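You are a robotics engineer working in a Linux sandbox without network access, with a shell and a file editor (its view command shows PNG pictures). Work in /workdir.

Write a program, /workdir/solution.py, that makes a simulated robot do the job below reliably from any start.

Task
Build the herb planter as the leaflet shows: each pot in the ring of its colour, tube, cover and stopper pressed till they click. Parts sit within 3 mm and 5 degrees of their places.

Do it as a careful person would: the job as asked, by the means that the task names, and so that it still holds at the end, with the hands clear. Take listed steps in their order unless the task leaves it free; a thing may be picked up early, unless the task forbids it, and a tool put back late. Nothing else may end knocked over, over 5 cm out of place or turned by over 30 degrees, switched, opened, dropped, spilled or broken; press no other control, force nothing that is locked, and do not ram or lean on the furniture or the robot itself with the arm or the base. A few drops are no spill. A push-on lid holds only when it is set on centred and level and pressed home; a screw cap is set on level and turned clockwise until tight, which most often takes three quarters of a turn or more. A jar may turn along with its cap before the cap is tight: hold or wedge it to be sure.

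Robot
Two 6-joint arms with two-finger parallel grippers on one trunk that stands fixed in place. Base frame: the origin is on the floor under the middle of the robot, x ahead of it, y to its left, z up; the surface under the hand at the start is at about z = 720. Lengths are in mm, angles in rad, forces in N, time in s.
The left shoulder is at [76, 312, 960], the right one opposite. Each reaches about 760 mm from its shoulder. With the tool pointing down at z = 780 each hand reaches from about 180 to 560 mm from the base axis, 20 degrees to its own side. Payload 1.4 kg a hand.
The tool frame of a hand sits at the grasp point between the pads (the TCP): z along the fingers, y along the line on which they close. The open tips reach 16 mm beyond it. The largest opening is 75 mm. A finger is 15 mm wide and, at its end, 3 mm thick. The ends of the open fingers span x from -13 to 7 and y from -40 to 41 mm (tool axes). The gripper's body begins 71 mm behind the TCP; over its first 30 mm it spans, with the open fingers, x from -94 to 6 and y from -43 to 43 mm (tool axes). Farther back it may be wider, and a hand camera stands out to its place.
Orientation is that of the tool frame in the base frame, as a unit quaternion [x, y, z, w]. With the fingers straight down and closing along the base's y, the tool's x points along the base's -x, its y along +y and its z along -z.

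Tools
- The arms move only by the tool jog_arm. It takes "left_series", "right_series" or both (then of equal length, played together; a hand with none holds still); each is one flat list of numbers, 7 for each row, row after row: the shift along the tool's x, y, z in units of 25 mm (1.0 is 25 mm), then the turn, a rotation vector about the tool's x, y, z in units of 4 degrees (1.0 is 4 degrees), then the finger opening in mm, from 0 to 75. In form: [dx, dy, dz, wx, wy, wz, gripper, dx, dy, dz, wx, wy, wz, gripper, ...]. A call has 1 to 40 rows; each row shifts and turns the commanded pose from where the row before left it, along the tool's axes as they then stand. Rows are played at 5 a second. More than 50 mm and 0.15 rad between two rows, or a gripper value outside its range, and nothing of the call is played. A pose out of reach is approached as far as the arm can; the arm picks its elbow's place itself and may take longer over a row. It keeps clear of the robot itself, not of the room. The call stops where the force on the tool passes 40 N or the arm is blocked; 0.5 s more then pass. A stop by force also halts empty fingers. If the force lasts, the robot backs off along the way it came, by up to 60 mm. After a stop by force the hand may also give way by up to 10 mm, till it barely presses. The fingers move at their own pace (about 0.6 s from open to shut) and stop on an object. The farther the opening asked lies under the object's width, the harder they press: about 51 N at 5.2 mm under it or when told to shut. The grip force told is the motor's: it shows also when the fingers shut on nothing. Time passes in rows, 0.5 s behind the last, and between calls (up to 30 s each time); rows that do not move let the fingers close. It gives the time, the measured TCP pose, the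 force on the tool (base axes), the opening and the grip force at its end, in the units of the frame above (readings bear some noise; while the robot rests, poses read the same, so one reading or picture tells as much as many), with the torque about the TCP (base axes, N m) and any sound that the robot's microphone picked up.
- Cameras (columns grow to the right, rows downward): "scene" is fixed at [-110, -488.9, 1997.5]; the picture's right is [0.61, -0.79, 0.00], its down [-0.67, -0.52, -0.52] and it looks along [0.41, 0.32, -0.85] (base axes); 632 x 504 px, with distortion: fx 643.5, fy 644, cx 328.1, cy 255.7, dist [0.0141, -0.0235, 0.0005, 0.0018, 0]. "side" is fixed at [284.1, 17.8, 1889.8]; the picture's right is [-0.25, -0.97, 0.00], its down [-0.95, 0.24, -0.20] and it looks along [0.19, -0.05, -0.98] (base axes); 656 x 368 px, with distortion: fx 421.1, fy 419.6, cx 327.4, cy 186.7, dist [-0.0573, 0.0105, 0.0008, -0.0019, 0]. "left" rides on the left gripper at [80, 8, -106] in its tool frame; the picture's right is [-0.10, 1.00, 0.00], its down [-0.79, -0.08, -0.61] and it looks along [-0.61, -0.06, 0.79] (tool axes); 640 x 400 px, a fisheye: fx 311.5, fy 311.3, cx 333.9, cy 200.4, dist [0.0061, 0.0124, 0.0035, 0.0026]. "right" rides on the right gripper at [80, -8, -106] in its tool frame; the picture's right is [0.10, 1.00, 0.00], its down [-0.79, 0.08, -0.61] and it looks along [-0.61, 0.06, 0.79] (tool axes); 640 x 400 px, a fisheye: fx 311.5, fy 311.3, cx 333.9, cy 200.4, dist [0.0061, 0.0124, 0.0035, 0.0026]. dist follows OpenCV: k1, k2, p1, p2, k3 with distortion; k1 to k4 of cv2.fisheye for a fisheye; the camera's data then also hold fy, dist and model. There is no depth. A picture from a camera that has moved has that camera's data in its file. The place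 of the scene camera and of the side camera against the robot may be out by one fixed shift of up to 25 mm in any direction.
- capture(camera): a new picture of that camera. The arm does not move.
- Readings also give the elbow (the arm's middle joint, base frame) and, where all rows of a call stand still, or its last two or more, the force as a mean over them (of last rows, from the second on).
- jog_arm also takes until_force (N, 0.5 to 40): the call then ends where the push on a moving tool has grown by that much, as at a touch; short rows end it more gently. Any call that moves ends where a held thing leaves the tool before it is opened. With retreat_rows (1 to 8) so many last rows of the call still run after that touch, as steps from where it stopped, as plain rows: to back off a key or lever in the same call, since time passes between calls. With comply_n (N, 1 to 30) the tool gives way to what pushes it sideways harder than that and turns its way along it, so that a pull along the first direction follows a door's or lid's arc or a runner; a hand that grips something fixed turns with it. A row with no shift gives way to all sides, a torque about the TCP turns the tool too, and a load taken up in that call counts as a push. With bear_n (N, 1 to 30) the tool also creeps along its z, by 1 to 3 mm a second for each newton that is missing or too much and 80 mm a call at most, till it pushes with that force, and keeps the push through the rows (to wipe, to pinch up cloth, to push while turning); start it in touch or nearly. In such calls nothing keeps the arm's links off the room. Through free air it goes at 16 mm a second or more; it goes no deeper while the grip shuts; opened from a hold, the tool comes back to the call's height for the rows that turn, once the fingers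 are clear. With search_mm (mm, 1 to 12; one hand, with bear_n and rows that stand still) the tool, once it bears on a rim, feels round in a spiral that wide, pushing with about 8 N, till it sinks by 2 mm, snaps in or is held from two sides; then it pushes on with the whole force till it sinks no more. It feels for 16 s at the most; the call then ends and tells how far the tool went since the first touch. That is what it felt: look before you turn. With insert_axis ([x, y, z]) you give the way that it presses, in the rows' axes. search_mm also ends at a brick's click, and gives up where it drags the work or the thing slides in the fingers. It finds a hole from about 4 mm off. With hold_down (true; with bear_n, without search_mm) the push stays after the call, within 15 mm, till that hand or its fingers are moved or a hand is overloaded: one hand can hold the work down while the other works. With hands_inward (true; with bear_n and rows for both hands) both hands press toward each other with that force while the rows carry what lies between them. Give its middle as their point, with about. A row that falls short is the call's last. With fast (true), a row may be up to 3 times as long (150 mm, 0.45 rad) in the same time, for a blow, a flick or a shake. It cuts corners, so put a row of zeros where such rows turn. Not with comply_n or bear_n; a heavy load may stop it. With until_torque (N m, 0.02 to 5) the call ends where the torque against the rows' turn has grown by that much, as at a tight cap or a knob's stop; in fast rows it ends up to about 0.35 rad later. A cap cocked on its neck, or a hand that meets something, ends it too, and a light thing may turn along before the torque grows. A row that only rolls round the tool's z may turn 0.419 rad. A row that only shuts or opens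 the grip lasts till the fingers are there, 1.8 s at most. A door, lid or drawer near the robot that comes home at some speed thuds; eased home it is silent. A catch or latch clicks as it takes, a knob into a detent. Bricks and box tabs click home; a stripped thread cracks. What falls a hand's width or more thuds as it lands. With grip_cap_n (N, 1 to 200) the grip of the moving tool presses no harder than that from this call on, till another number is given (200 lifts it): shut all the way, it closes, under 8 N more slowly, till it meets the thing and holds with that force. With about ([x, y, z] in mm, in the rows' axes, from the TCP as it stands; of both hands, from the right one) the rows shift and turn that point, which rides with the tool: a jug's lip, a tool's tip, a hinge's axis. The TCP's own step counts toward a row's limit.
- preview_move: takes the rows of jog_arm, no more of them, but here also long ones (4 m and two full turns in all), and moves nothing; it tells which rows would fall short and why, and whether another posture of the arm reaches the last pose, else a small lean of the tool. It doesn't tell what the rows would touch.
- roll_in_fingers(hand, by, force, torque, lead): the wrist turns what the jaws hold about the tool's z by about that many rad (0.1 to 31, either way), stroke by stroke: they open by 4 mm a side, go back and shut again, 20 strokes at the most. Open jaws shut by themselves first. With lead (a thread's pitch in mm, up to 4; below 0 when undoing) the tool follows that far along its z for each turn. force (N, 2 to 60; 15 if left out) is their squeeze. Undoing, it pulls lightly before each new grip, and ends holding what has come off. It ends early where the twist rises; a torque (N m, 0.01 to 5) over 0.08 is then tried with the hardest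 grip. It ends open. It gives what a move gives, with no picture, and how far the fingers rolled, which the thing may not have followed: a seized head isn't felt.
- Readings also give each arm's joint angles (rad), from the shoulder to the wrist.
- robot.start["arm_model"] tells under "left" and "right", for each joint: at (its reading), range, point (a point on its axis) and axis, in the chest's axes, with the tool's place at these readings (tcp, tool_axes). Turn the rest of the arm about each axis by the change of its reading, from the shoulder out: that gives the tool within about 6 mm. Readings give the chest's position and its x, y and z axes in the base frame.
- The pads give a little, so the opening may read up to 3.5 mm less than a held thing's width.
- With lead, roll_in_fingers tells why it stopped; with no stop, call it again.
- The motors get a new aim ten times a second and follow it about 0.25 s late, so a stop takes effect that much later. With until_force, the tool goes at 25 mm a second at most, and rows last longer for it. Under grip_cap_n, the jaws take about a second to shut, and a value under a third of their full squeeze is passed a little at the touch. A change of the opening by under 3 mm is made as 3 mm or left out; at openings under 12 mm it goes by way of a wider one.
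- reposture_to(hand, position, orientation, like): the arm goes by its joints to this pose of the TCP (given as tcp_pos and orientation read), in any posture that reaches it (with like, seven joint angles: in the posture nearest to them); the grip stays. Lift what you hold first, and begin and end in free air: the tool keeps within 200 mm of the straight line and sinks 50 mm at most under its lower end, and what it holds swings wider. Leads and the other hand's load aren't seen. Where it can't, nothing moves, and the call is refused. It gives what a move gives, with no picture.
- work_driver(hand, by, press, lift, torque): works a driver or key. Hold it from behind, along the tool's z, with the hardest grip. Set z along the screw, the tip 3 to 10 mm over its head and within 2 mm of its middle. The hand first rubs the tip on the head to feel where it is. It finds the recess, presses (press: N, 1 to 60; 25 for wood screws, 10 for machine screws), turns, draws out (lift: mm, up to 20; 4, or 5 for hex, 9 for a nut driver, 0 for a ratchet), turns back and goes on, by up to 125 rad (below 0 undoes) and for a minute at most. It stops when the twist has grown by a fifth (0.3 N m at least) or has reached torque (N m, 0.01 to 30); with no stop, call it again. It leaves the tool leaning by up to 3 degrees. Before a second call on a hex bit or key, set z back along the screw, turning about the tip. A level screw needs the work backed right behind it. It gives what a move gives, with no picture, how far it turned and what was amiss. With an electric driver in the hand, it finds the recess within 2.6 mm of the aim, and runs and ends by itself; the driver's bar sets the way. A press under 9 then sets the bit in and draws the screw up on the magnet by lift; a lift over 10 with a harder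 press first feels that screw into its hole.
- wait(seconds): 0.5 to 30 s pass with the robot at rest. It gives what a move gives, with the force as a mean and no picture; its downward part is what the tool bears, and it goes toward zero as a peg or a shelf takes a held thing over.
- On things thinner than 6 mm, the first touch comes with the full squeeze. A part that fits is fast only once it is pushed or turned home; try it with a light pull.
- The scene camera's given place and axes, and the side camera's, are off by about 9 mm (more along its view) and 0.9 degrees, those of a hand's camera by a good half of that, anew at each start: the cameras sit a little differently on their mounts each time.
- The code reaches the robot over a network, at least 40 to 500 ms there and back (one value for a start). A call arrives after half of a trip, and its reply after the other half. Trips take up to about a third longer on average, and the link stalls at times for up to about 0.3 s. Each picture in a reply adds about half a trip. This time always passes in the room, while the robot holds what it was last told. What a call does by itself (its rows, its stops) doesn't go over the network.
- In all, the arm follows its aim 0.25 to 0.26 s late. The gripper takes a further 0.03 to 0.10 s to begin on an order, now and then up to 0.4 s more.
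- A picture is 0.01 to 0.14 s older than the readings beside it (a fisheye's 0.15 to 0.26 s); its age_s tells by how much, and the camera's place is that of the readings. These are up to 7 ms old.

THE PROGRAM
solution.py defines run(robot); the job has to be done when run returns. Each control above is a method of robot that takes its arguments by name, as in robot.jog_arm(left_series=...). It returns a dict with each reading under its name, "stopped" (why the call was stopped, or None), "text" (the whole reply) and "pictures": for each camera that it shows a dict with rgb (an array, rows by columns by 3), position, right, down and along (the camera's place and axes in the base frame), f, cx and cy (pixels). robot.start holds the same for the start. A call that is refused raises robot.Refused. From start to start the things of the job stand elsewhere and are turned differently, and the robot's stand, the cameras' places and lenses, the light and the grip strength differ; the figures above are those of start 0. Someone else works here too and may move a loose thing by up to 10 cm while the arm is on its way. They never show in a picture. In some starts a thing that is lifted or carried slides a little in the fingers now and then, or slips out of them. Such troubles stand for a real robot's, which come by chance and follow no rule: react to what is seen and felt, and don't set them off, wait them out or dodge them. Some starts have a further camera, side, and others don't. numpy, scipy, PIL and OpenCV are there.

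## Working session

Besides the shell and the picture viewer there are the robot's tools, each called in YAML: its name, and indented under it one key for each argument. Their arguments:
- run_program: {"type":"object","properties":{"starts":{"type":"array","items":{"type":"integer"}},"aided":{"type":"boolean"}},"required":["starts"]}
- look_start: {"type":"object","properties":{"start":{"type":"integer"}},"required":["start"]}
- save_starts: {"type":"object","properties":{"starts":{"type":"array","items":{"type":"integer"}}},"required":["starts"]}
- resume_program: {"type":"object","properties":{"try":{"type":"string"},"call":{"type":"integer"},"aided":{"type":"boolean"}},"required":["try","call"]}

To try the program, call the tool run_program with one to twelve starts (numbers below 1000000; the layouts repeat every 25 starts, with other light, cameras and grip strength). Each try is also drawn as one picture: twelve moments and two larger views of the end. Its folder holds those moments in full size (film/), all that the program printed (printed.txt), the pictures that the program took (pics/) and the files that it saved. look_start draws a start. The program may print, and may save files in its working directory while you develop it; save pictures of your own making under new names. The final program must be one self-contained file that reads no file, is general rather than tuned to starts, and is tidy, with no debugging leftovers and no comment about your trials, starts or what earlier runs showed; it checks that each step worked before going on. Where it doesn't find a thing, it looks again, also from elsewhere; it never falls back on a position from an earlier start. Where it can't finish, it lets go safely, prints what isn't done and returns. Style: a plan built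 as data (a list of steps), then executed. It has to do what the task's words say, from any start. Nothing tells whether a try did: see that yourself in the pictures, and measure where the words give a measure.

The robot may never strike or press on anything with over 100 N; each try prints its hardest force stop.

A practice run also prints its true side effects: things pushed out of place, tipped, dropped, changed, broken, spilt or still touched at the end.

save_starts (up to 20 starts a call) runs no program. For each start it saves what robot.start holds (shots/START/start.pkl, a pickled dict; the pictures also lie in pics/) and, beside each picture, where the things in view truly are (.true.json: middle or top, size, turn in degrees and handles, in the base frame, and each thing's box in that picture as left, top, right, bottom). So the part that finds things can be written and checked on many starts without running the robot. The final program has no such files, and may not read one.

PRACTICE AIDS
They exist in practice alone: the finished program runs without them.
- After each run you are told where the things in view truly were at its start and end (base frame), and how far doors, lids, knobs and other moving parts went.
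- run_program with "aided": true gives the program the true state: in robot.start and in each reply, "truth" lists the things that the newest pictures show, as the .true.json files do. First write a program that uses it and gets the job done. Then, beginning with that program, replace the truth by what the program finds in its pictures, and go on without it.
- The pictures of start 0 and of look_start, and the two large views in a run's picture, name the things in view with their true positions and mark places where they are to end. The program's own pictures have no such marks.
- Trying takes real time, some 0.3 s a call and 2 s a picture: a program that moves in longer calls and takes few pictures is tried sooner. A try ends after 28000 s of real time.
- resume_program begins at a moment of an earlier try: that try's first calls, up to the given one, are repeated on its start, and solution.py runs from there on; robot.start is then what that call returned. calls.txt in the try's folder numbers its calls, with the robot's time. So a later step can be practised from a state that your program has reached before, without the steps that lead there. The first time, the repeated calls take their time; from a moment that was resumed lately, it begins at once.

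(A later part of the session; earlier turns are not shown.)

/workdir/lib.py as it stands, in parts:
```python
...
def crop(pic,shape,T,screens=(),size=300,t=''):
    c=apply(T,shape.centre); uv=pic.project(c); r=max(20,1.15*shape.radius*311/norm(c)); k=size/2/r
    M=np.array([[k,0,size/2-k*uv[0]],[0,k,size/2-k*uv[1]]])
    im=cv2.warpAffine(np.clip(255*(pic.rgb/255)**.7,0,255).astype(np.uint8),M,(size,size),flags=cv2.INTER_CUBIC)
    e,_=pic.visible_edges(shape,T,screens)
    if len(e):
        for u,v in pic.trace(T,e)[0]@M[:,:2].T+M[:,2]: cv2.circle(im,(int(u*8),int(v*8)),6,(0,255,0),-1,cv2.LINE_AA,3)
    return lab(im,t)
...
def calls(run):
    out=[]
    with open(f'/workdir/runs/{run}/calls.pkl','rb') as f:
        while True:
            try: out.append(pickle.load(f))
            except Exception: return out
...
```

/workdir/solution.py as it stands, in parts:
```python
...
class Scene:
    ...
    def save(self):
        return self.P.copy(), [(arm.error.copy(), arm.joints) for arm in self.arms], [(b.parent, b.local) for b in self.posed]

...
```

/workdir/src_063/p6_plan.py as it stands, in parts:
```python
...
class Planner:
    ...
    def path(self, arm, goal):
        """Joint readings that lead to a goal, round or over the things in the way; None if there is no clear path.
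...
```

View /workdir/runs/063_start159/film.png

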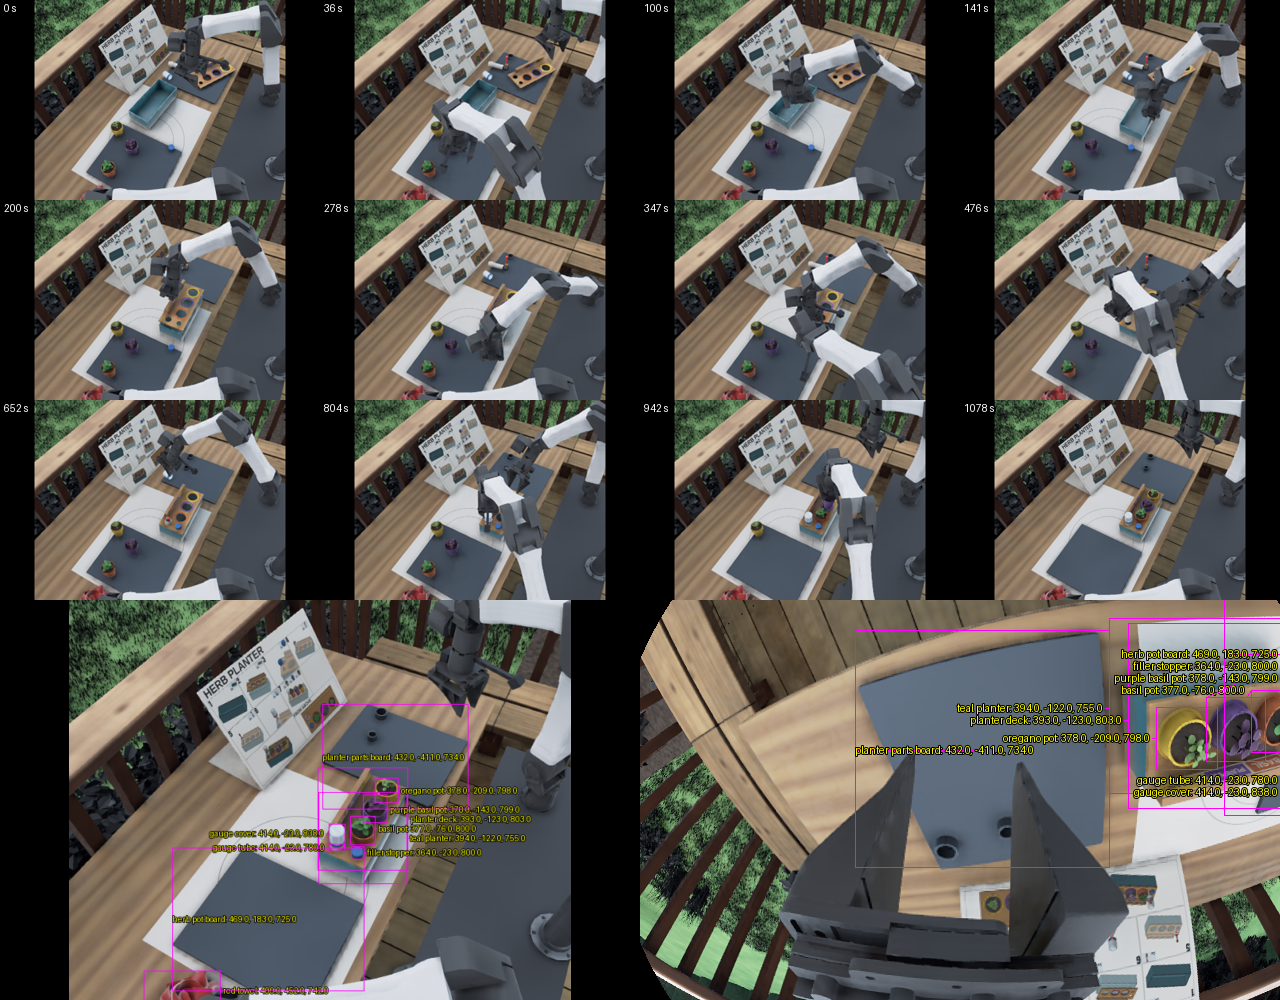

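```bash
cd /workdir && export OMP_NUM_THREADS=1 && cat > meas063.py <<'EOF'
import numpy as np
from PIL import Image, ImageDraw
import glob
# start: planter(x,y,z,yaw), deck(x,y,z,yaw), basil, purple, oregano, float, tube, cover, stopper  (true end poses as reported)
E = {
148: [(392,-7,755,-92),(392,-7,803,-92),(378,43,800),(376,-25,799),(372,-92,798),(418,93,790),(418,93,780),(418,93,838),(368,94,800)],
149: [(394,-8,755,-87),(393,-8,803,-87),(375,38,800),(377,-29,799),(381,-95,798),(410,93,790),(410,93,780),(410,93,838),(360,91,800)],
150: [(376,-58,755,-91),(376,-59,803,-91),(361,-10,800),(360,-77,799),(359,-145,798),(399,41,790),(399,41,780),(399,41,838),(349,42,800)],
151: [(389,36,755,-89),(390,36,803,-89),(374,84,800),(374,17,799),(374,-50,798),(411,136,790),(411,136,780),(411,136,838),(361,136,800)],
152: [(399,-8,755,-90),(400,-9,803,-90),(383,38,800),(384,-29,799),(383,-95,798),(422,91,790),(421,91,780),(421,91,838),(371,91,800)],
153: [(389,-3,755,-91),(390,-4,803,-91),(375,43,800),(374,-23,799),(374,-90,798),(413,95,790),(414,95,780),(414,95,838),(364,96,800)],
154: [(397,-38,755,-90),(397,-39,803,-90),(382,9,800),(382,-58,799),(381,-125,798),(419,61,790),(419,61,780),(419,61,838),(369,61,800)],
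155: [(390,10,755,-89),(390,9,803,-89),(372,58,800),(375,-10,799),(377,-77,798),(409,110,790),(410,110,780),(410,110,838),(360,109,800)],
156: [(397,-134,755,-91),(397,-133,803,-91),(383,-85,800),(381,-151,799),(379,-219,798),(422,-33,790),(422,-34,780),(422,-34,838),(372,-33,800)],
157: [(375,-52,755,-90),(374,-52,803,-90),(358,-3,800),(358,-71,799),(357,-137,798),(397,48,790),(397,48,780),(397,48,838),(347,49,800)],
158: [(379,-13,755,-92),(380,-12,803,-92),(366,36,800),(364,-31,799),(361,-98,798),(405,87,790),(405,87,780),(405,87,838),(355,88,800)],
159: [(394,-122,755,-89),(393,-123,803,-89),(377,-76,800),(378,-143,799),(378,-209,798),(414,-23,790),(414,-23,780),(414,-23,838),(364,-23,800)],
}
S = [(-48,-16,800),(19,-16,799),(86,-16,798),(-100,22,790),(-100,22,780),(-100,22,838),(-100,-28,800)]
for s, e in E.items():
    p, d = e[:2]; a = np.radians(d[3]); R = np.array([[np.cos(a),-np.sin(a)],[np.sin(a),np.cos(a)]])
    off = [np.hypot(*(np.array(q[:2]) - d[:2] - R @ t[:2])) for q, t in zip(e[2:], S)]
    print(s, "deck %.1f mm %d deg" % (np.hypot(d[0]-p[0], d[1]-p[1]), d[3]-p[3]), "parts", np.round(off,1), "dz", [q[2]-t[2] for q,t in zip(e[2:],S)])
sheet = Image.new("RGB", (4*400, 3*340))
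for i, s in enumerate(E):
    f = sorted(glob.glob(f"runs/063_start{s}/film/*.png"))[-1]
    im = Image.open(f).convert("RGB"); w, h = im.size
    im = im.crop((int(w*.3), int(h*.15), int(w*.95), int(h*.85))).resize((400,340), Image.LANCZOS)
    ImageDraw.Draw(im).text((4,4), str(s), fill="yellow"); sheet.paste(im, (i%4*400, i//4*340))
sheet.save("v/ends063.png")
EOF
python meas063.py; for s in $(seq 148 159); do echo "== $s $(cmp runs/063_start$s/solution.py solution.py && echo same) $(grep -c reposture runs/063_start$s/calls.txt) resumes"; cat runs/063_start$s/printed.txt; grep -v -E "^[0-9]+ [0-9.]+ s (jog_arm|wait|capture)$" runs/063_start$s/calls.txt | head -12; done
```

```text
148 deck 0.0 mm 0 deg parts [1.5 0.8 1.1 1.  1.  1.  0.5] dz [0, 0, 0, 0, 0, 0, 0]
149 deck 1.0 mm 0 deg parts [1.2 1.6 0.6 0.3 0.3 0.3 0.6] dz [0, 0, 0, 0, 0, 0, 0]
150 deck 1.0 mm 0 deg parts [0.7 0.8 0.6 0.8 0.8 0.8 0.9] dz [0, 0, 0, 0, 0, 0, 0]
151 deck 1.0 mm 0 deg parts [0.9 0.4 1.5 0.8 0.8 0.8 0.9] dz [0, 0, 0, 0, 0, 0, 0]
152 deck 1.4 mm 0 deg parts [1.4 1.  1.  0.  1.  1.  1. ] dz [0, 0, 0, 0, 0, 0, 0]
153 deck 1.4 mm 0 deg parts [1.3 0.4 1.5 1.  0.7 0.7 0.5] dz [0, 0, 0, 0, 0, 0, 0]
154 deck 1.0 mm 0 deg parts [1. 1. 0. 0. 0. 0. 0.] dz [0, 0, 0, 0, 0, 0, 0]
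155 deck 1.0 mm 0 deg parts [1.7 0.7 1.5 1.4 0.7 0.7 0.6] dz [0, 0, 0, 0, 0, 0, 0]
156 deck 1.0 mm 0 deg parts [1.2 0.8 0.6 1.3 1.4 1.4 1.3] dz [0, 0, 0, 0, 0, 0, 0]
157 deck 1.0 mm 0 deg parts [1.  0.  1.4 1.  1.  1.  1.4] dz [0, 0, 0, 0, 0, 0, 0]
158 deck 1.4 mm 0 deg parts [0.6 0.9 0.6 0.5 0.5 0.5 1. ] dz [0, 0, 0, 0, 0, 0, 0]
159 deck 1.4 mm 0 deg parts [1.1 1.  0.6 0.8 0.8 0.8 0.9] dz [0, 0, 0, 0, 0, 0, 0]
== 148 same 3 resumes
press the tube in: the right arm was stopped on its way
press the tube in: the right arm was stopped on its way
press the tube in: the right arm was stopped on its way
The planter is built.
391 707.2 s reposture_to
412 744.1 s reposture_to
437 792.0 s reposture_to
== 149 same 0 resumes
check that the pots still sit: the orange pot is not to be seen
The planter is built.
== 150 same 1 resumes
lay the deck into the planter: the right arm was stopped on its way
The planter is built.
103 200.2 s reposture_to
== 151 same 1 resumes
press the tube in: the right arm was stopped on its way
The planter is built.
251 403.1 s reposture_to
== 152 same 1 resumes
set the orange pot in its ring: the left arm was stopped on its way
The planter is built.
716 1100.0 s reposture_to
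== 153 same 0 resumes
The planter is built.
== 154 same 4 resumes
press the stopper in: the stopper is not before the fingers
stand the float in the tube: the right arm was stopped on its way
press the cover on: the left arm was stopped on its way
set the orange pot in its ring: the left arm was stopped on its way
set the orange pot in its ring: the left arm was stopped on its way
The planter is built.
400 596.3 s reposture_to
780 1168.1 s reposture_to
970 1445.4 s reposture_to
1002 1490.3 s reposture_to
== 155 same 0 resumes
The planter is built.
== 156 same 0 resumes
press the stopper in: the deck is not where it was
The planter is built.
== 157 same 0 resumes
The planter is built.
== 158 same 0 resumes
The planter is built.
== 159 same 1 resumes
press the cover on: the left arm was stopped on its way
The planter is built.
543 736.9 s reposture_to
```

View /workdir/v/ends063.png

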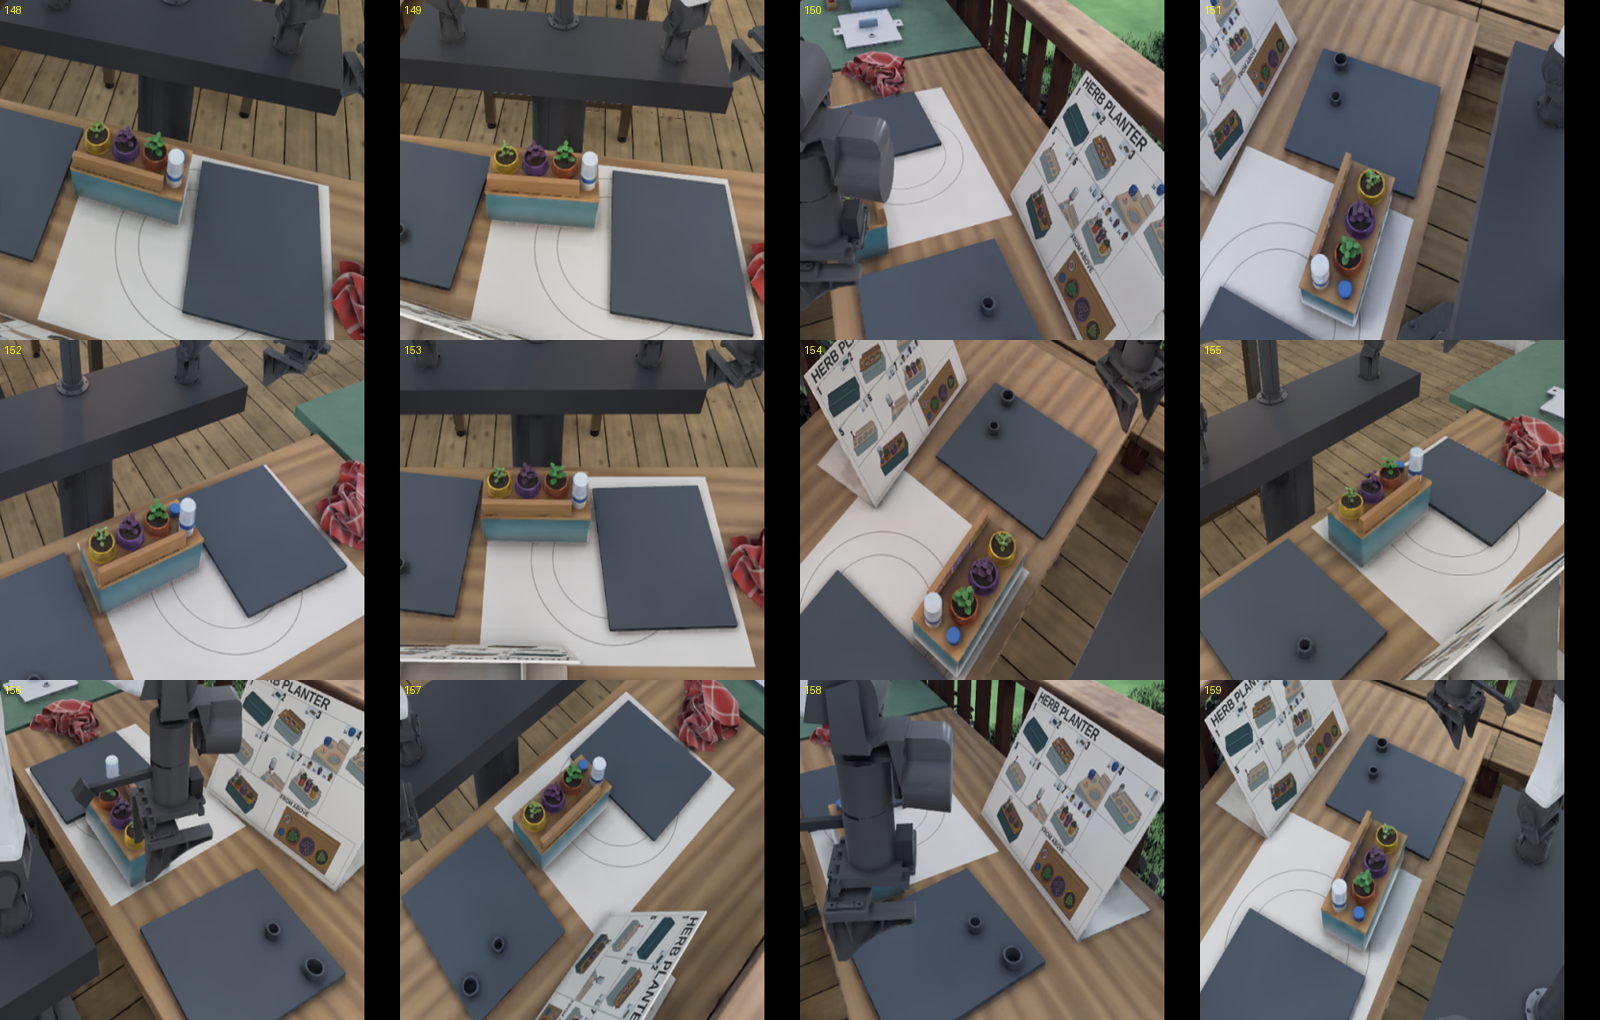

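```bash
cd /workdir && export OMP_NUM_THREADS=1 && cat pq.py; ls runs/063_start148/pics | head -8; ls runs/063_start148/pics | wc -l; cat runs/063_start148/pics/$(ls runs/063_start148/pics | grep json | sed -n 30p); cat t_probe4.py; cat t_moment.py
```

```text
# pq.py RUN FROM TO [hand]: pictures of a final-build run by call number
import sys,glob,os,numpy as np
from PIL import Image
from lib import *
d='runs/'+sys.argv[1]
caps=[int(l.split()[0]) for l in open(d+'/calls.txt') if 'capture' in l]
pics=[p for p in sorted(glob.glob(d+'/pics/*.png'),key=lambda p:int(os.path.basename(p).split('_')[0])) if not os.path.basename(p).startswith('000')]
assert len(caps)==len(pics),(len(caps),len(pics))
sel=[(c,p) for c,p in zip(caps,pics) if int(sys.argv[2])<=c<=int(sys.argv[3]) and (sys.argv[4:] or [''])[0] in p]
print([(c,os.path.basename(p)) for c,p in sel])
ims=[lab(np.array(Image.open(p).convert('RGB')),'%d %s'%(c,os.path.basename(p))) for c,p in sel]
ims=[ims[i] for i in np.unique(np.linspace(0,len(ims)-1,min(12,len(ims))).astype(int))]
sheet(ims,3,'v/a.jpg')
000_left.json
000_left.png
000_right.json
000_right.png
000_scene.json
000_scene.png
000_side.json
000_side.png
432
{"position": [258.8, -30.5, 1000.0], "right": [-0.2585, 0.966, -0.0088], "down": [0.6072, 0.1695, 0.7763], "along": [0.7514, 0.1953, -0.6302], "f": 311.5, "cx": 333.9, "cy": 200.4, "fy": 311.3, "dist": [0.0061, 0.0124, 0.0035, 0.0026], "model": "fisheye", "age_s": 0.216}def run(robot):
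    rec=Rec(robot)
    job=Job(rec); sc=job.scene; job.planner.front=230
    def tr(tag): print(tag,{n:(t['centre'],t['tilt']) for n,t in rec.truth.items() if n in ('planter deck','gauge tube','gauge cover','level float')}, 'due',sc['tube'].clicks_due,'heard',job.driver.reply.get('heard'),job.driver.reply['left_force'])
    right,left=job.arms
    sc.lay(sc['planter'],pose((390,10,720),rot(Z*-91*DEG)),3)
    sc.lay(sc['deck'],pose((391,9,798),rot(Z*-91*DEG)),3)
    job.join_deck_and_planter()
    sc.put(sc['stopper'],sc['deck'],PARTS['stopper'].seat,spread(.3,.3)); sc['stopper'].clicks_due=0
    sc.put(sc['pot board'],None,pose((455,290,720),rot(Z*-90*DEG)),0)
    sc.put(sc['parts board'],None,pose((436,-321,720),rot(Z*-89*DEG)),0)
    for n,p in (('orange pot',(568,169,730)),('purple pot',(309,219,730)),('yellow pot',(347,360,730))): sc.lay(sc[n],pose(p),3)
    tube=sc['tube']; left.grip=0.0; tube.clicks_due=0; job.driver.pressed=tube
    tr('start')
    for arm in job.arms: job.driver.resume(arm)
    job.driver.rest(); rec.capture(camera='left'); tr('slack')
    pad=apply(left.tool,PAD)
    sc.put(tube,left,inv(left.tool)@pose(pad-70*Z),spread(2,3)); job.grasps[left]=PARTS['tube'].grasps[2]; job.squeezes[tube]=200
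    for mm in (3,4,5):
        if tube.locked:
            job.lift(left,mm); rec.capture(camera='left'); tr('lifted'); job.driver.rest()
    job.driver.push(left,shift(z=-5)@left.tool)
    sc.put(tube,sc['deck'],PARTS['tube'].seat,spread(1,1)); job.release(left,tube)
    for arm in job.arms:
        for p in job.sweep(arm,SURVEY): sc.calibrate(p)
        job.driver.restore()
    job.locate(sc['deck']); tr('released')
    print(carry_out(job,PLAN[4])); job.locate(sc['deck']); tr('after the step')
def run(robot):
    r=robot.start
    print({k:r.get(k) for k in ('heard','stopped','left_force','left_torque','left_tcp_pos','left_orientation','left_gripper_width')})
    print(r['text'][:200])
    T={}
    for c in ('left',):
        q=robot.capture(camera=c)
        T.update({t['name']:(t['centre'],t['tilt']) for t in q.get('truth') or []})
    print({n:t for n,t in T.items() if n in ('planter deck','gauge tube','filler stopper','teal planter')})
```

```bash
cd /workdir && export OMP_NUM_THREADS=1 && cat > stops063.py <<'EOF'
import glob, os, numpy as np
from PIL import Image, ImageDraw
rows=[]
for s in range(148,160):
    d=f'runs/063_start{s}'
    L=[l.split() for l in open(d+'/calls.txt')]
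    caps=[int(l[0]) for l in L if 'capture' in l]
    pics=[p for p in sorted(glob.glob(d+'/pics/*.png'),key=lambda p:int(os.path.basename(p).split('_')[0])) if not os.path.basename(p).startswith('000')]
    for c in [int(l[0]) for l in L if 'reposture_to' in l]:
        k=np.searchsorted(caps,c)
        rows.append([(s,c,caps[j],pics[j]) for j in (k-2,k-1,k,k+1)])
for n,part in enumerate((rows[:6],rows[6:])):
    sh=Image.new('RGB',(4*400,len(part)*250))
    for i,r in enumerate(part):
        for j,(s,c,cap,p) in enumerate(r):
            im=Image.open(p).convert('RGB').resize((400,250),Image.LANCZOS)
            dr=ImageDraw.Draw(im); dr.rectangle((0,0,250,14),fill='black'); dr.text((2,2),f'{s} stop {c} | call {cap} {os.path.basename(p)}',fill='yellow'); sh.paste(im,(j*400,i*250))
    sh.save(f'v/stops{n}.jpg',quality=88)
EOF
python stops063.py
```

```text
(no output)
```

View /workdir/v/stops0.jpg

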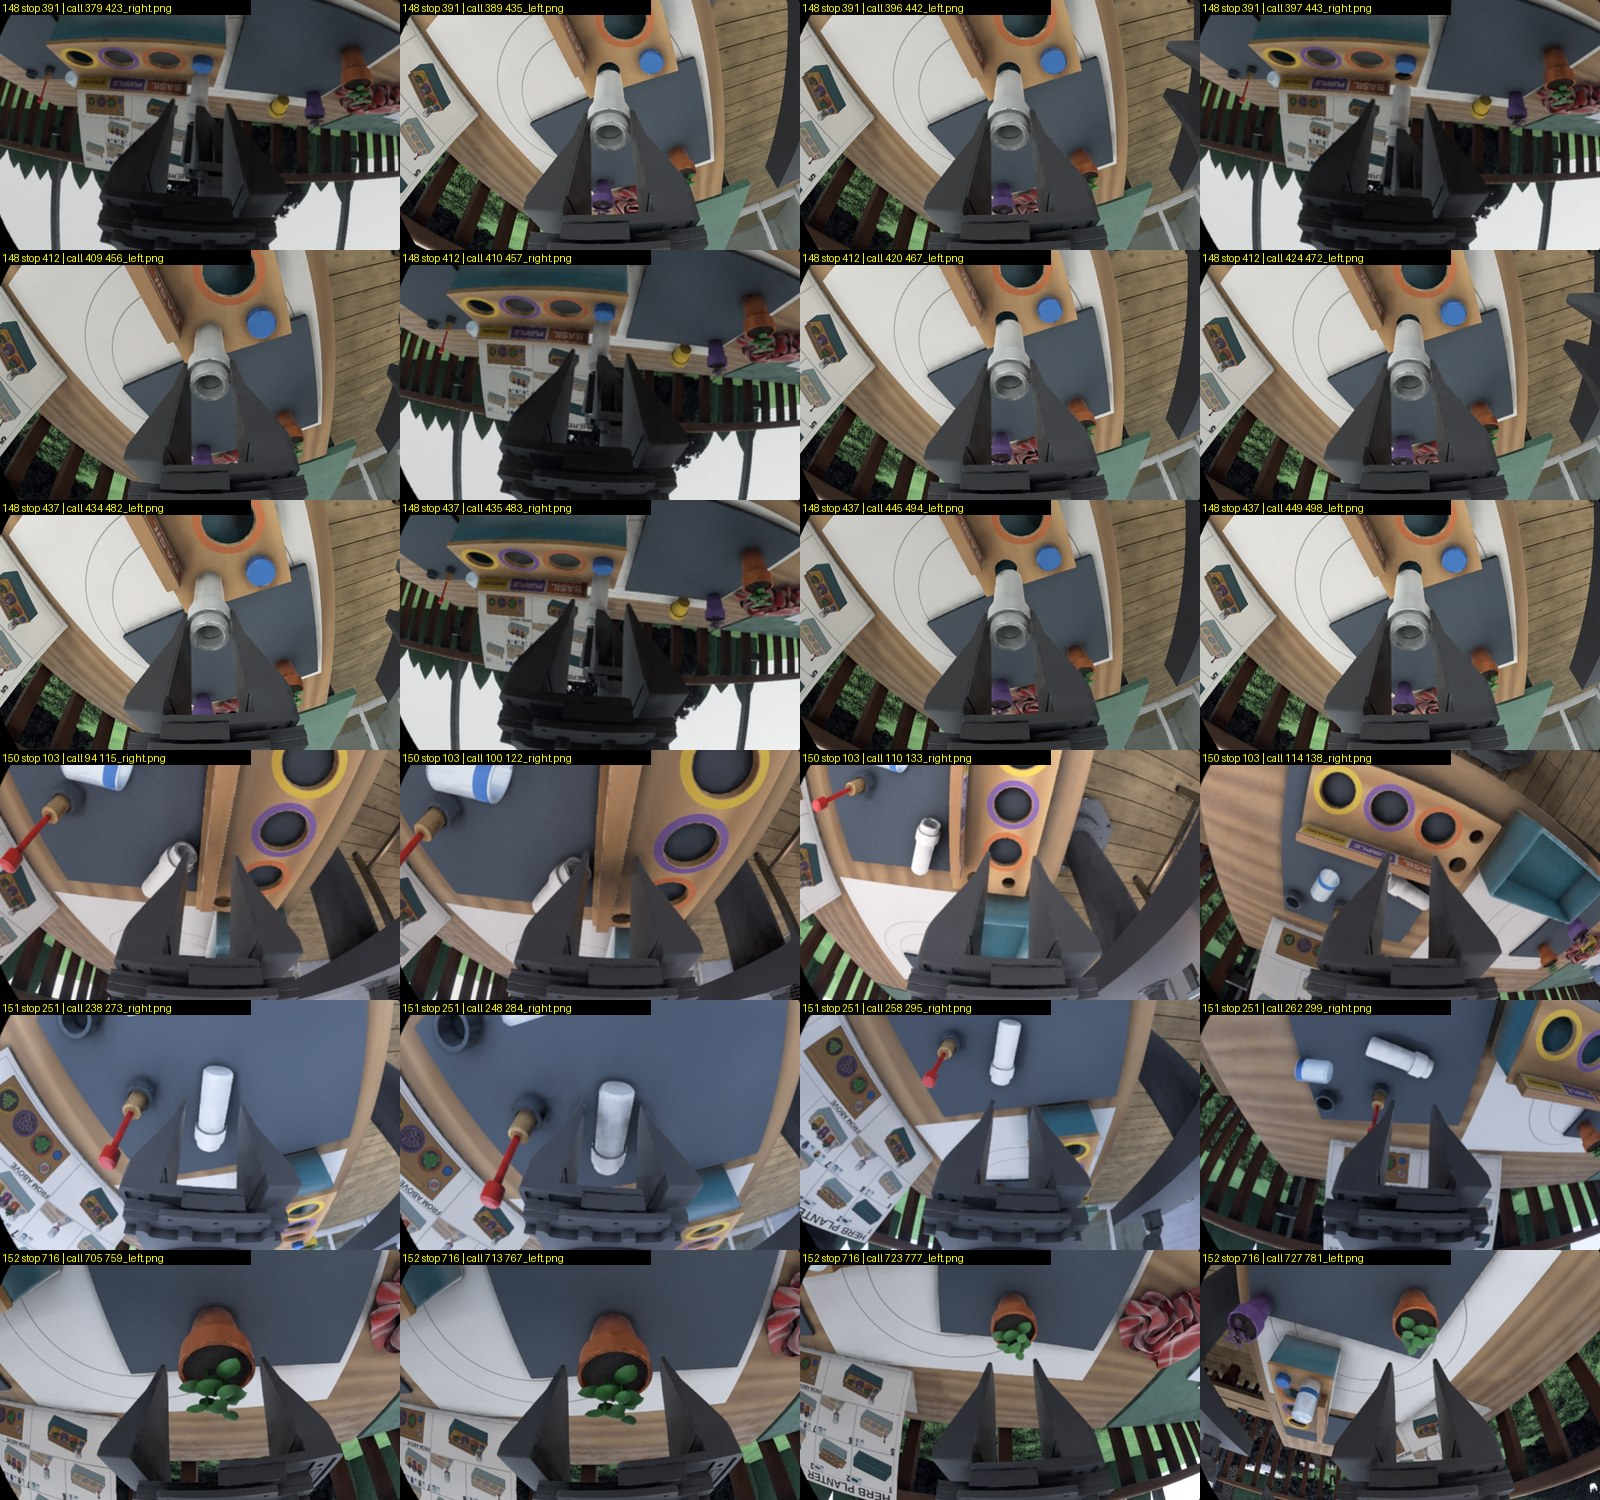

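View /workdir/v/stops1.jpg

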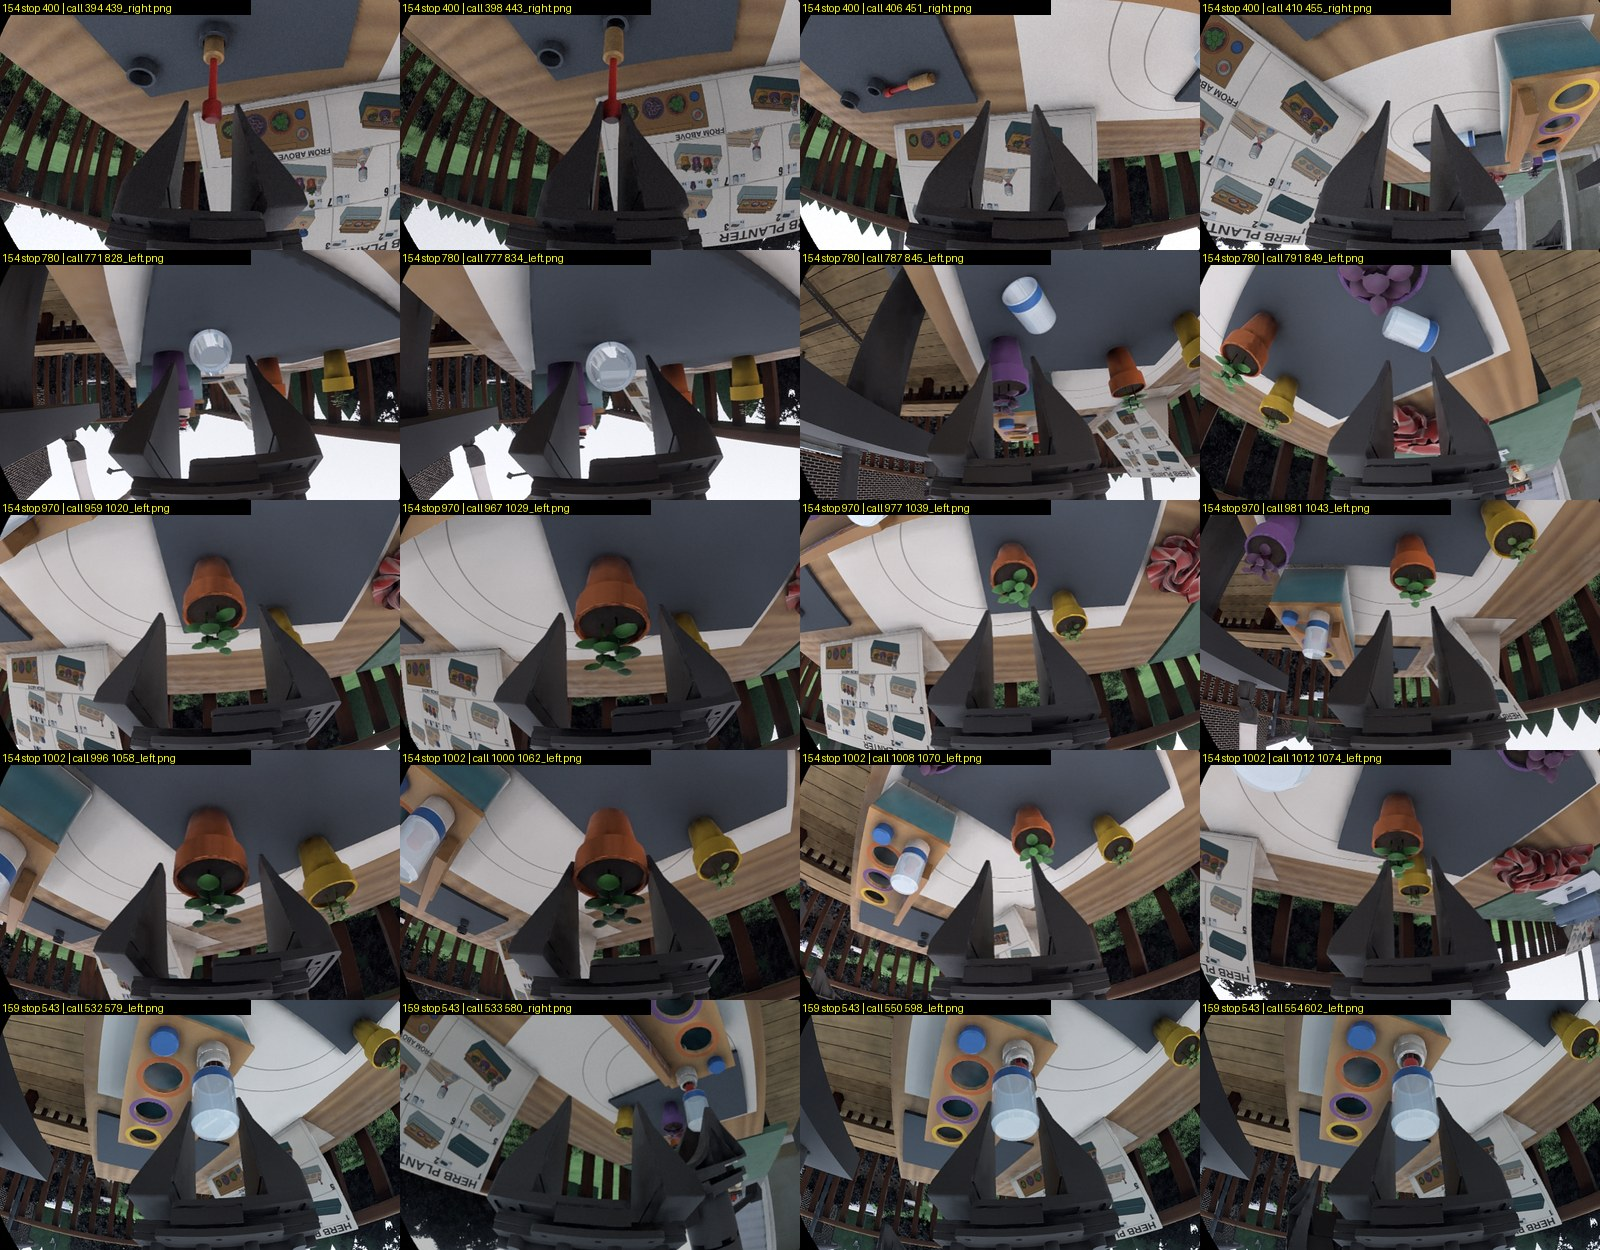

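```bash
cd /workdir && export OMP_NUM_THREADS=1 && python pq.py 063_start154 215 400 | cut -c1-300 && cat > solution.py <<'EOF'
def run(robot):
    r = robot.start
    print({k: r.get(k) for k in ("stopped", "heard", "left_force", "right_force")})
    print(r["text"][:400])
EOF
```

```text
[(219, '254_left.png'), (223, '258_left.png'), (227, '262_left.png'), (231, '267_left.png'), (232, '268_right.png'), (239, '275_left.png'), (240, '276_right.png'), (243, '279_left.png'), (244, '280_right.png'), (255, '292_left.png'), (256, '293_right.png'), (261, '298_left.png'), (262, '299_right.pn
```

View /workdir/v/a.jpg

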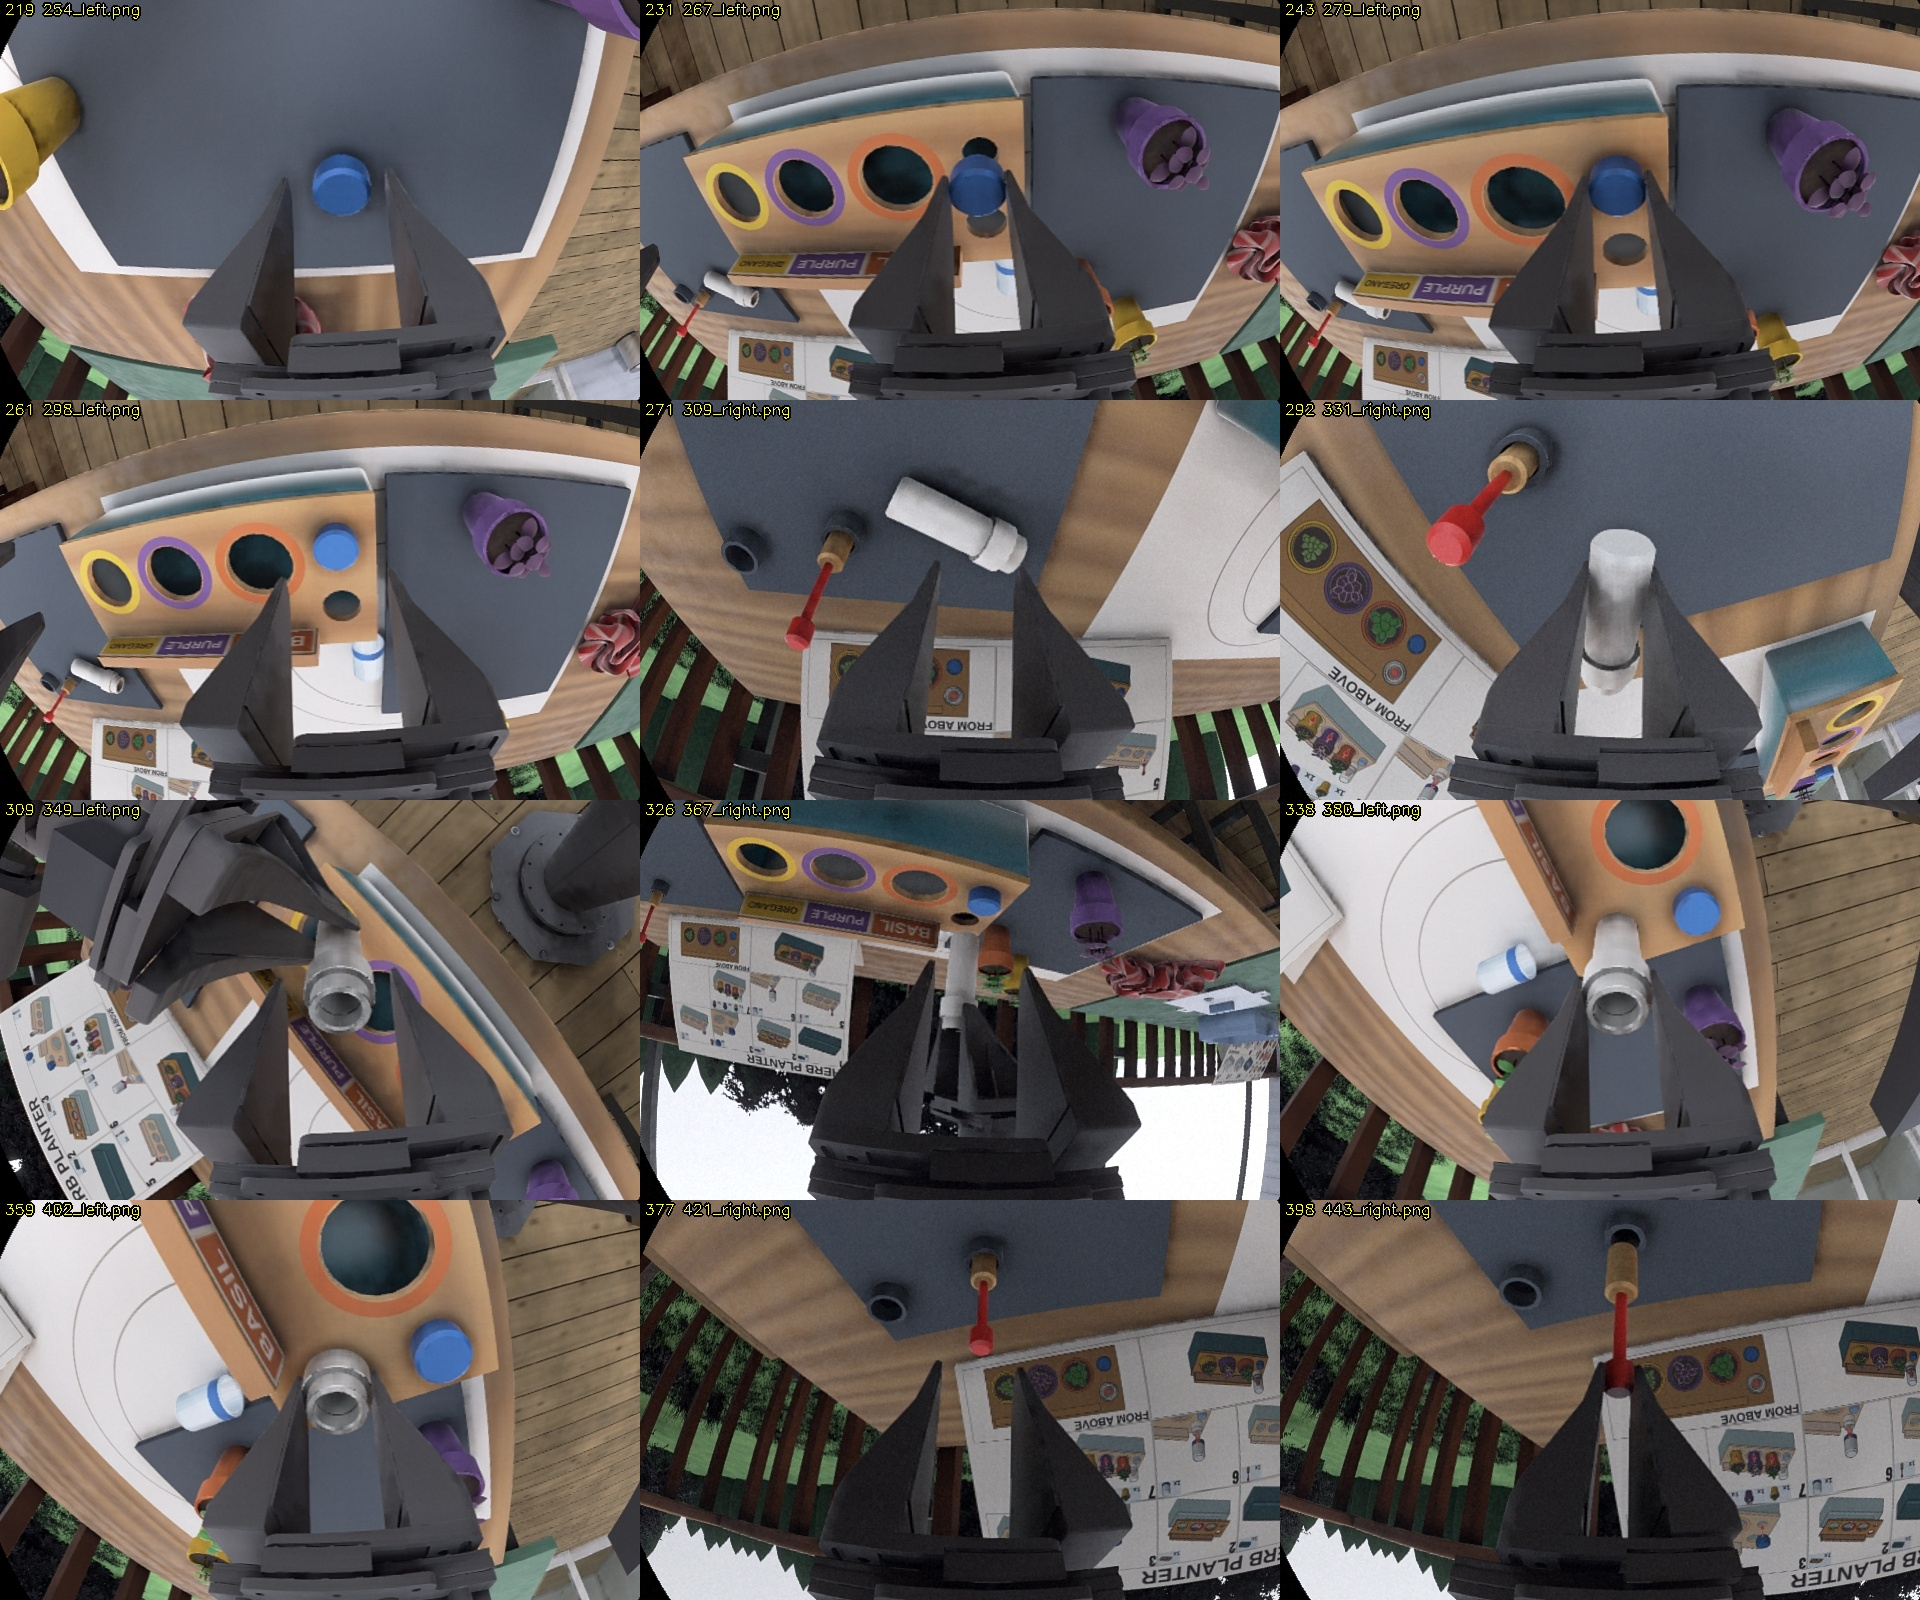

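resume_program:
  try: "063_start148"
  call: 411

```text
start 148: the program ran to its end; ended at 743 s after 0 calls; force stops 0; side effects: pl tube is still touched; picture: runs/064_start148/film.png
truly, at the start (base frame, mm): teal planter middle [540.0, -2.0, 755.0], turned -97.0 degrees; planter deck middle [381.0, -222.0, 751.0], turned -179.0 degrees; basil pot middle [367.0, 344.0, 778.0], turned 102.0 degrees; purple basil pot middle [561.0, 382.0, 777.0], turned -64.0 degrees; oregano pot middle [661.0, 322.0, 747.0], turned 89.0 degrees; level float middle [521.0, -311.0, 779.0], turned -91.0 degrees; gauge tube middle [457.0, -362.0, 745.0], turned 85.0 degrees; gauge cover middle [566.0, -250.0, 747.0], turned -5.0 degrees; filler stopper middle [494.0, 222.0, 741.0], turned -152.0 degrees; herb pot board middle [450.0, 283.0, 725.0], turned -88.0 degrees; planter parts board middle [441.0, -299.0, 734.0], turned -91.0 degrees; red towel middle [499.0, 552.0, 742.0], its own corners [[456.0, 447.0, 746.0], [587.0, 487.0, 723.0], [509.0, 514.0, 780.0], [400.0, 660.0, 723.0]], 19% lying open
truly, at the end (base frame, mm): teal planter middle [393.0, -7.0, 755.0], turned -92.0 degrees; planter deck middle [393.0, -7.0, 803.0], turned -92.0 degrees; basil pot middle [367.0, 344.0, 778.0], turned 102.0 degrees; purple basil pot middle [561.0, 382.0, 777.0], turned -64.0 degrees; oregano pot middle [661.0, 322.0, 747.0], turned 89.0 degrees; level float middle [521.0, -311.0, 779.0], turned -91.0 degrees; gauge tube middle [417.0, 92.0, 840.0], turned -152.0 degrees; gauge cover middle [565.0, -253.0, 746.0], turned -102.0 degrees; filler stopper middle [369.0, 94.0, 800.0], turned 133.0 degrees; herb pot board middle [450.0, 283.0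, 725.0], turned -88.0 degrees; planter parts board middle [441.0, -299.0, 734.0], turned -91.0 degrees; planter leaflet middle [803.0, -129.0, 853.0], turned -92.0 degrees
{'stopped': None, 'heard': None, 'left_force': [0.9, 0.6, 8.3], 'right_force': [-0.4, -1.3, -0.5]}
time_s: 742.5
left_tcp_pos: [411.5, 80.5, 880.5]
left_orientation: [-0.539, 0.842, -0.027, 0.007]
left_force: [0.9, 0.6, 8.3]
left_torque: [0.17, 0.2, -0.01]
left_gripper_width: 30.0
left_grip_force: 58.0
left_joint angles: [0.445, 0.539, 0.0, 1.541, 1.011, 1.553, 1.585]
left_elbow: [200.0, 233.1, 1187.1]
right_tcp_pos: [281.5, 85.1, 943.0]
right_orientation: [0.05, 0.935, 0.015, 0.351]
right_forc
```

resume_program:
  try: "063_start159"
  call: 542

```text
start 159: the program ran to its end; ended at 736 s after 0 calls; force stops 0; side effects: pl cover is still touched; pl cover does not stay where it was left; picture: runs/065_start159/film.png
truly, at the start (base frame, mm): teal planter middle [544.0, -113.0, 755.0], turned -96.0 degrees; planter deck middle [368.0, -457.0, 751.0], turned -119.0 degrees; basil pot middle [531.0, 273.0, 778.0], turned 84.0 degrees; purple basil pot middle [503.0, 146.0, 777.0], turned -168.0 degrees; oregano pot middle [612.0, 101.0, 776.0], turned 153.0 degrees; level float middle [511.0, -424.0, 779.0], turned -92.0 degrees; gauge tube middle [571.0, -411.0, 745.0], turned 99.0 degrees; gauge cover middle [578.0, -319.0, 747.0], turned -129.0 degrees; filler stopper middle [358.0, 57.0, 741.0], turned -159.0 degrees; planter parts board middle [432.0, -411.0, 734.0], turned -92.0 degrees; red towel middle [499.0, 452.0, 742.0], its own corners [[456.0, 347.0, 746.0], [588.0, 387.0, 723.0], [509.0, 414.0, 780.0], [400.0, 559.0, 723.0]], 19% lying open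; herb pot board middle [469.0, 183.0, 725.0], turned -90.0 degrees
truly, at the end (base frame, mm): teal planter middle [394.0, -122.0, 755.0], turned -89.0 degrees; planter deck middle [394.0, -122.0, 803.0], turned -89.0 degrees; basil pot middle [531.0, 273.0, 778.0], turned 84.0 degrees; purple basil pot middle [503.0, 146.0, 777.0], turned -168.0 degrees; oregano pot middle [612.0, 101.0, 776.0], turned 153.0 degrees; level float middle [414.0, -22.0, 790.0], turned -23.0 degrees; gauge tube middle [414.0, -22.0, 780.0], turned 165.0 degrees; gauge cover middle [414.0, -22.0, 856.0], turned 136.0 degrees; filler stopper middle [364.0, -23.0, 800.0], turned 82.0 degrees; herb pot board middle [469.0, 183.0, 725.0], turned -90.0 degrees; planter parts board middle [432.0, -411.0, 734.0], turned -92.0 degrees; planter leaflet middle [764.0, -339.0, 853.0], turned -95.0 degrees
{'stopped': None, 'heard': None, 'left_force': [0.3, -1.3, 1.6], 'right_force': [-2.8, -0.9, -1.0]}
time_s: 736.1
left_tcp_pos: [416.2, -15.5, 875.4]
left_orientation: [0.515, 0.848, -0.055, 0.111]
left_force: [0.3, -1.3, 1.6]
left_torque: [0.03, 0.04, -0.01]
left_gripper_width: 32.0
left_grip_force: 57.2
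left_joint angles: [0.733, 0.792, 0.0, 1.124, 0.984, 1.504, -0.349]
left_elbow: [214.0, 161.1, 1146.0]
left hand out of reach, approached as far as the arm can: row 6 (row 6: the arm would meet
```

```bash
cd /workdir && cp final_063.py solution.py && cmp solution.py runs/063_start159/solution.py && echo restored
```

```text
restored
```

```bash
cd /workdir && export OMP_NUM_THREADS=1 && cmp solution.py final_063.py && echo "final in place" && python pq.py 063_start154 40 175 | cut -c1-900 && cat > solution.py <<'EOF'
def run(robot):
    print([line for line in robot.start["text"].splitlines() if "reach" in line or "meet" in line or "stop" in line])
EOF
```

```text
final in place
[(40, '050_left.png'), (45, '057_right.png'), (49, '062_right.png'), (53, '067_right.png'), (56, '070_right.png'), (66, '082_right.png'), (76, '095_right.png'), (80, '099_right.png'), (84, '104_right.png'), (88, '109_right.png'), (92, '113_right.png'), (96, '118_right.png'), (103, '126_right.png'), (109, '132_right.png'), (113, '137_right.png'), (117, '141_right.png'), (121, '146_right.png'), (122, '147_left.png'), (132, '159_right.png'), (133, '160_left.png'), (136, '163_right.png'), (137, '164_left.png'), (147, '175_right.png'), (148, '176_left.png'), (151, '179_right.png'), (152, '180_left.png'), (164, '194_right.png'), (165, '195_left.png'), (168, '198_right.png'), (169, '199_left.png')]
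```

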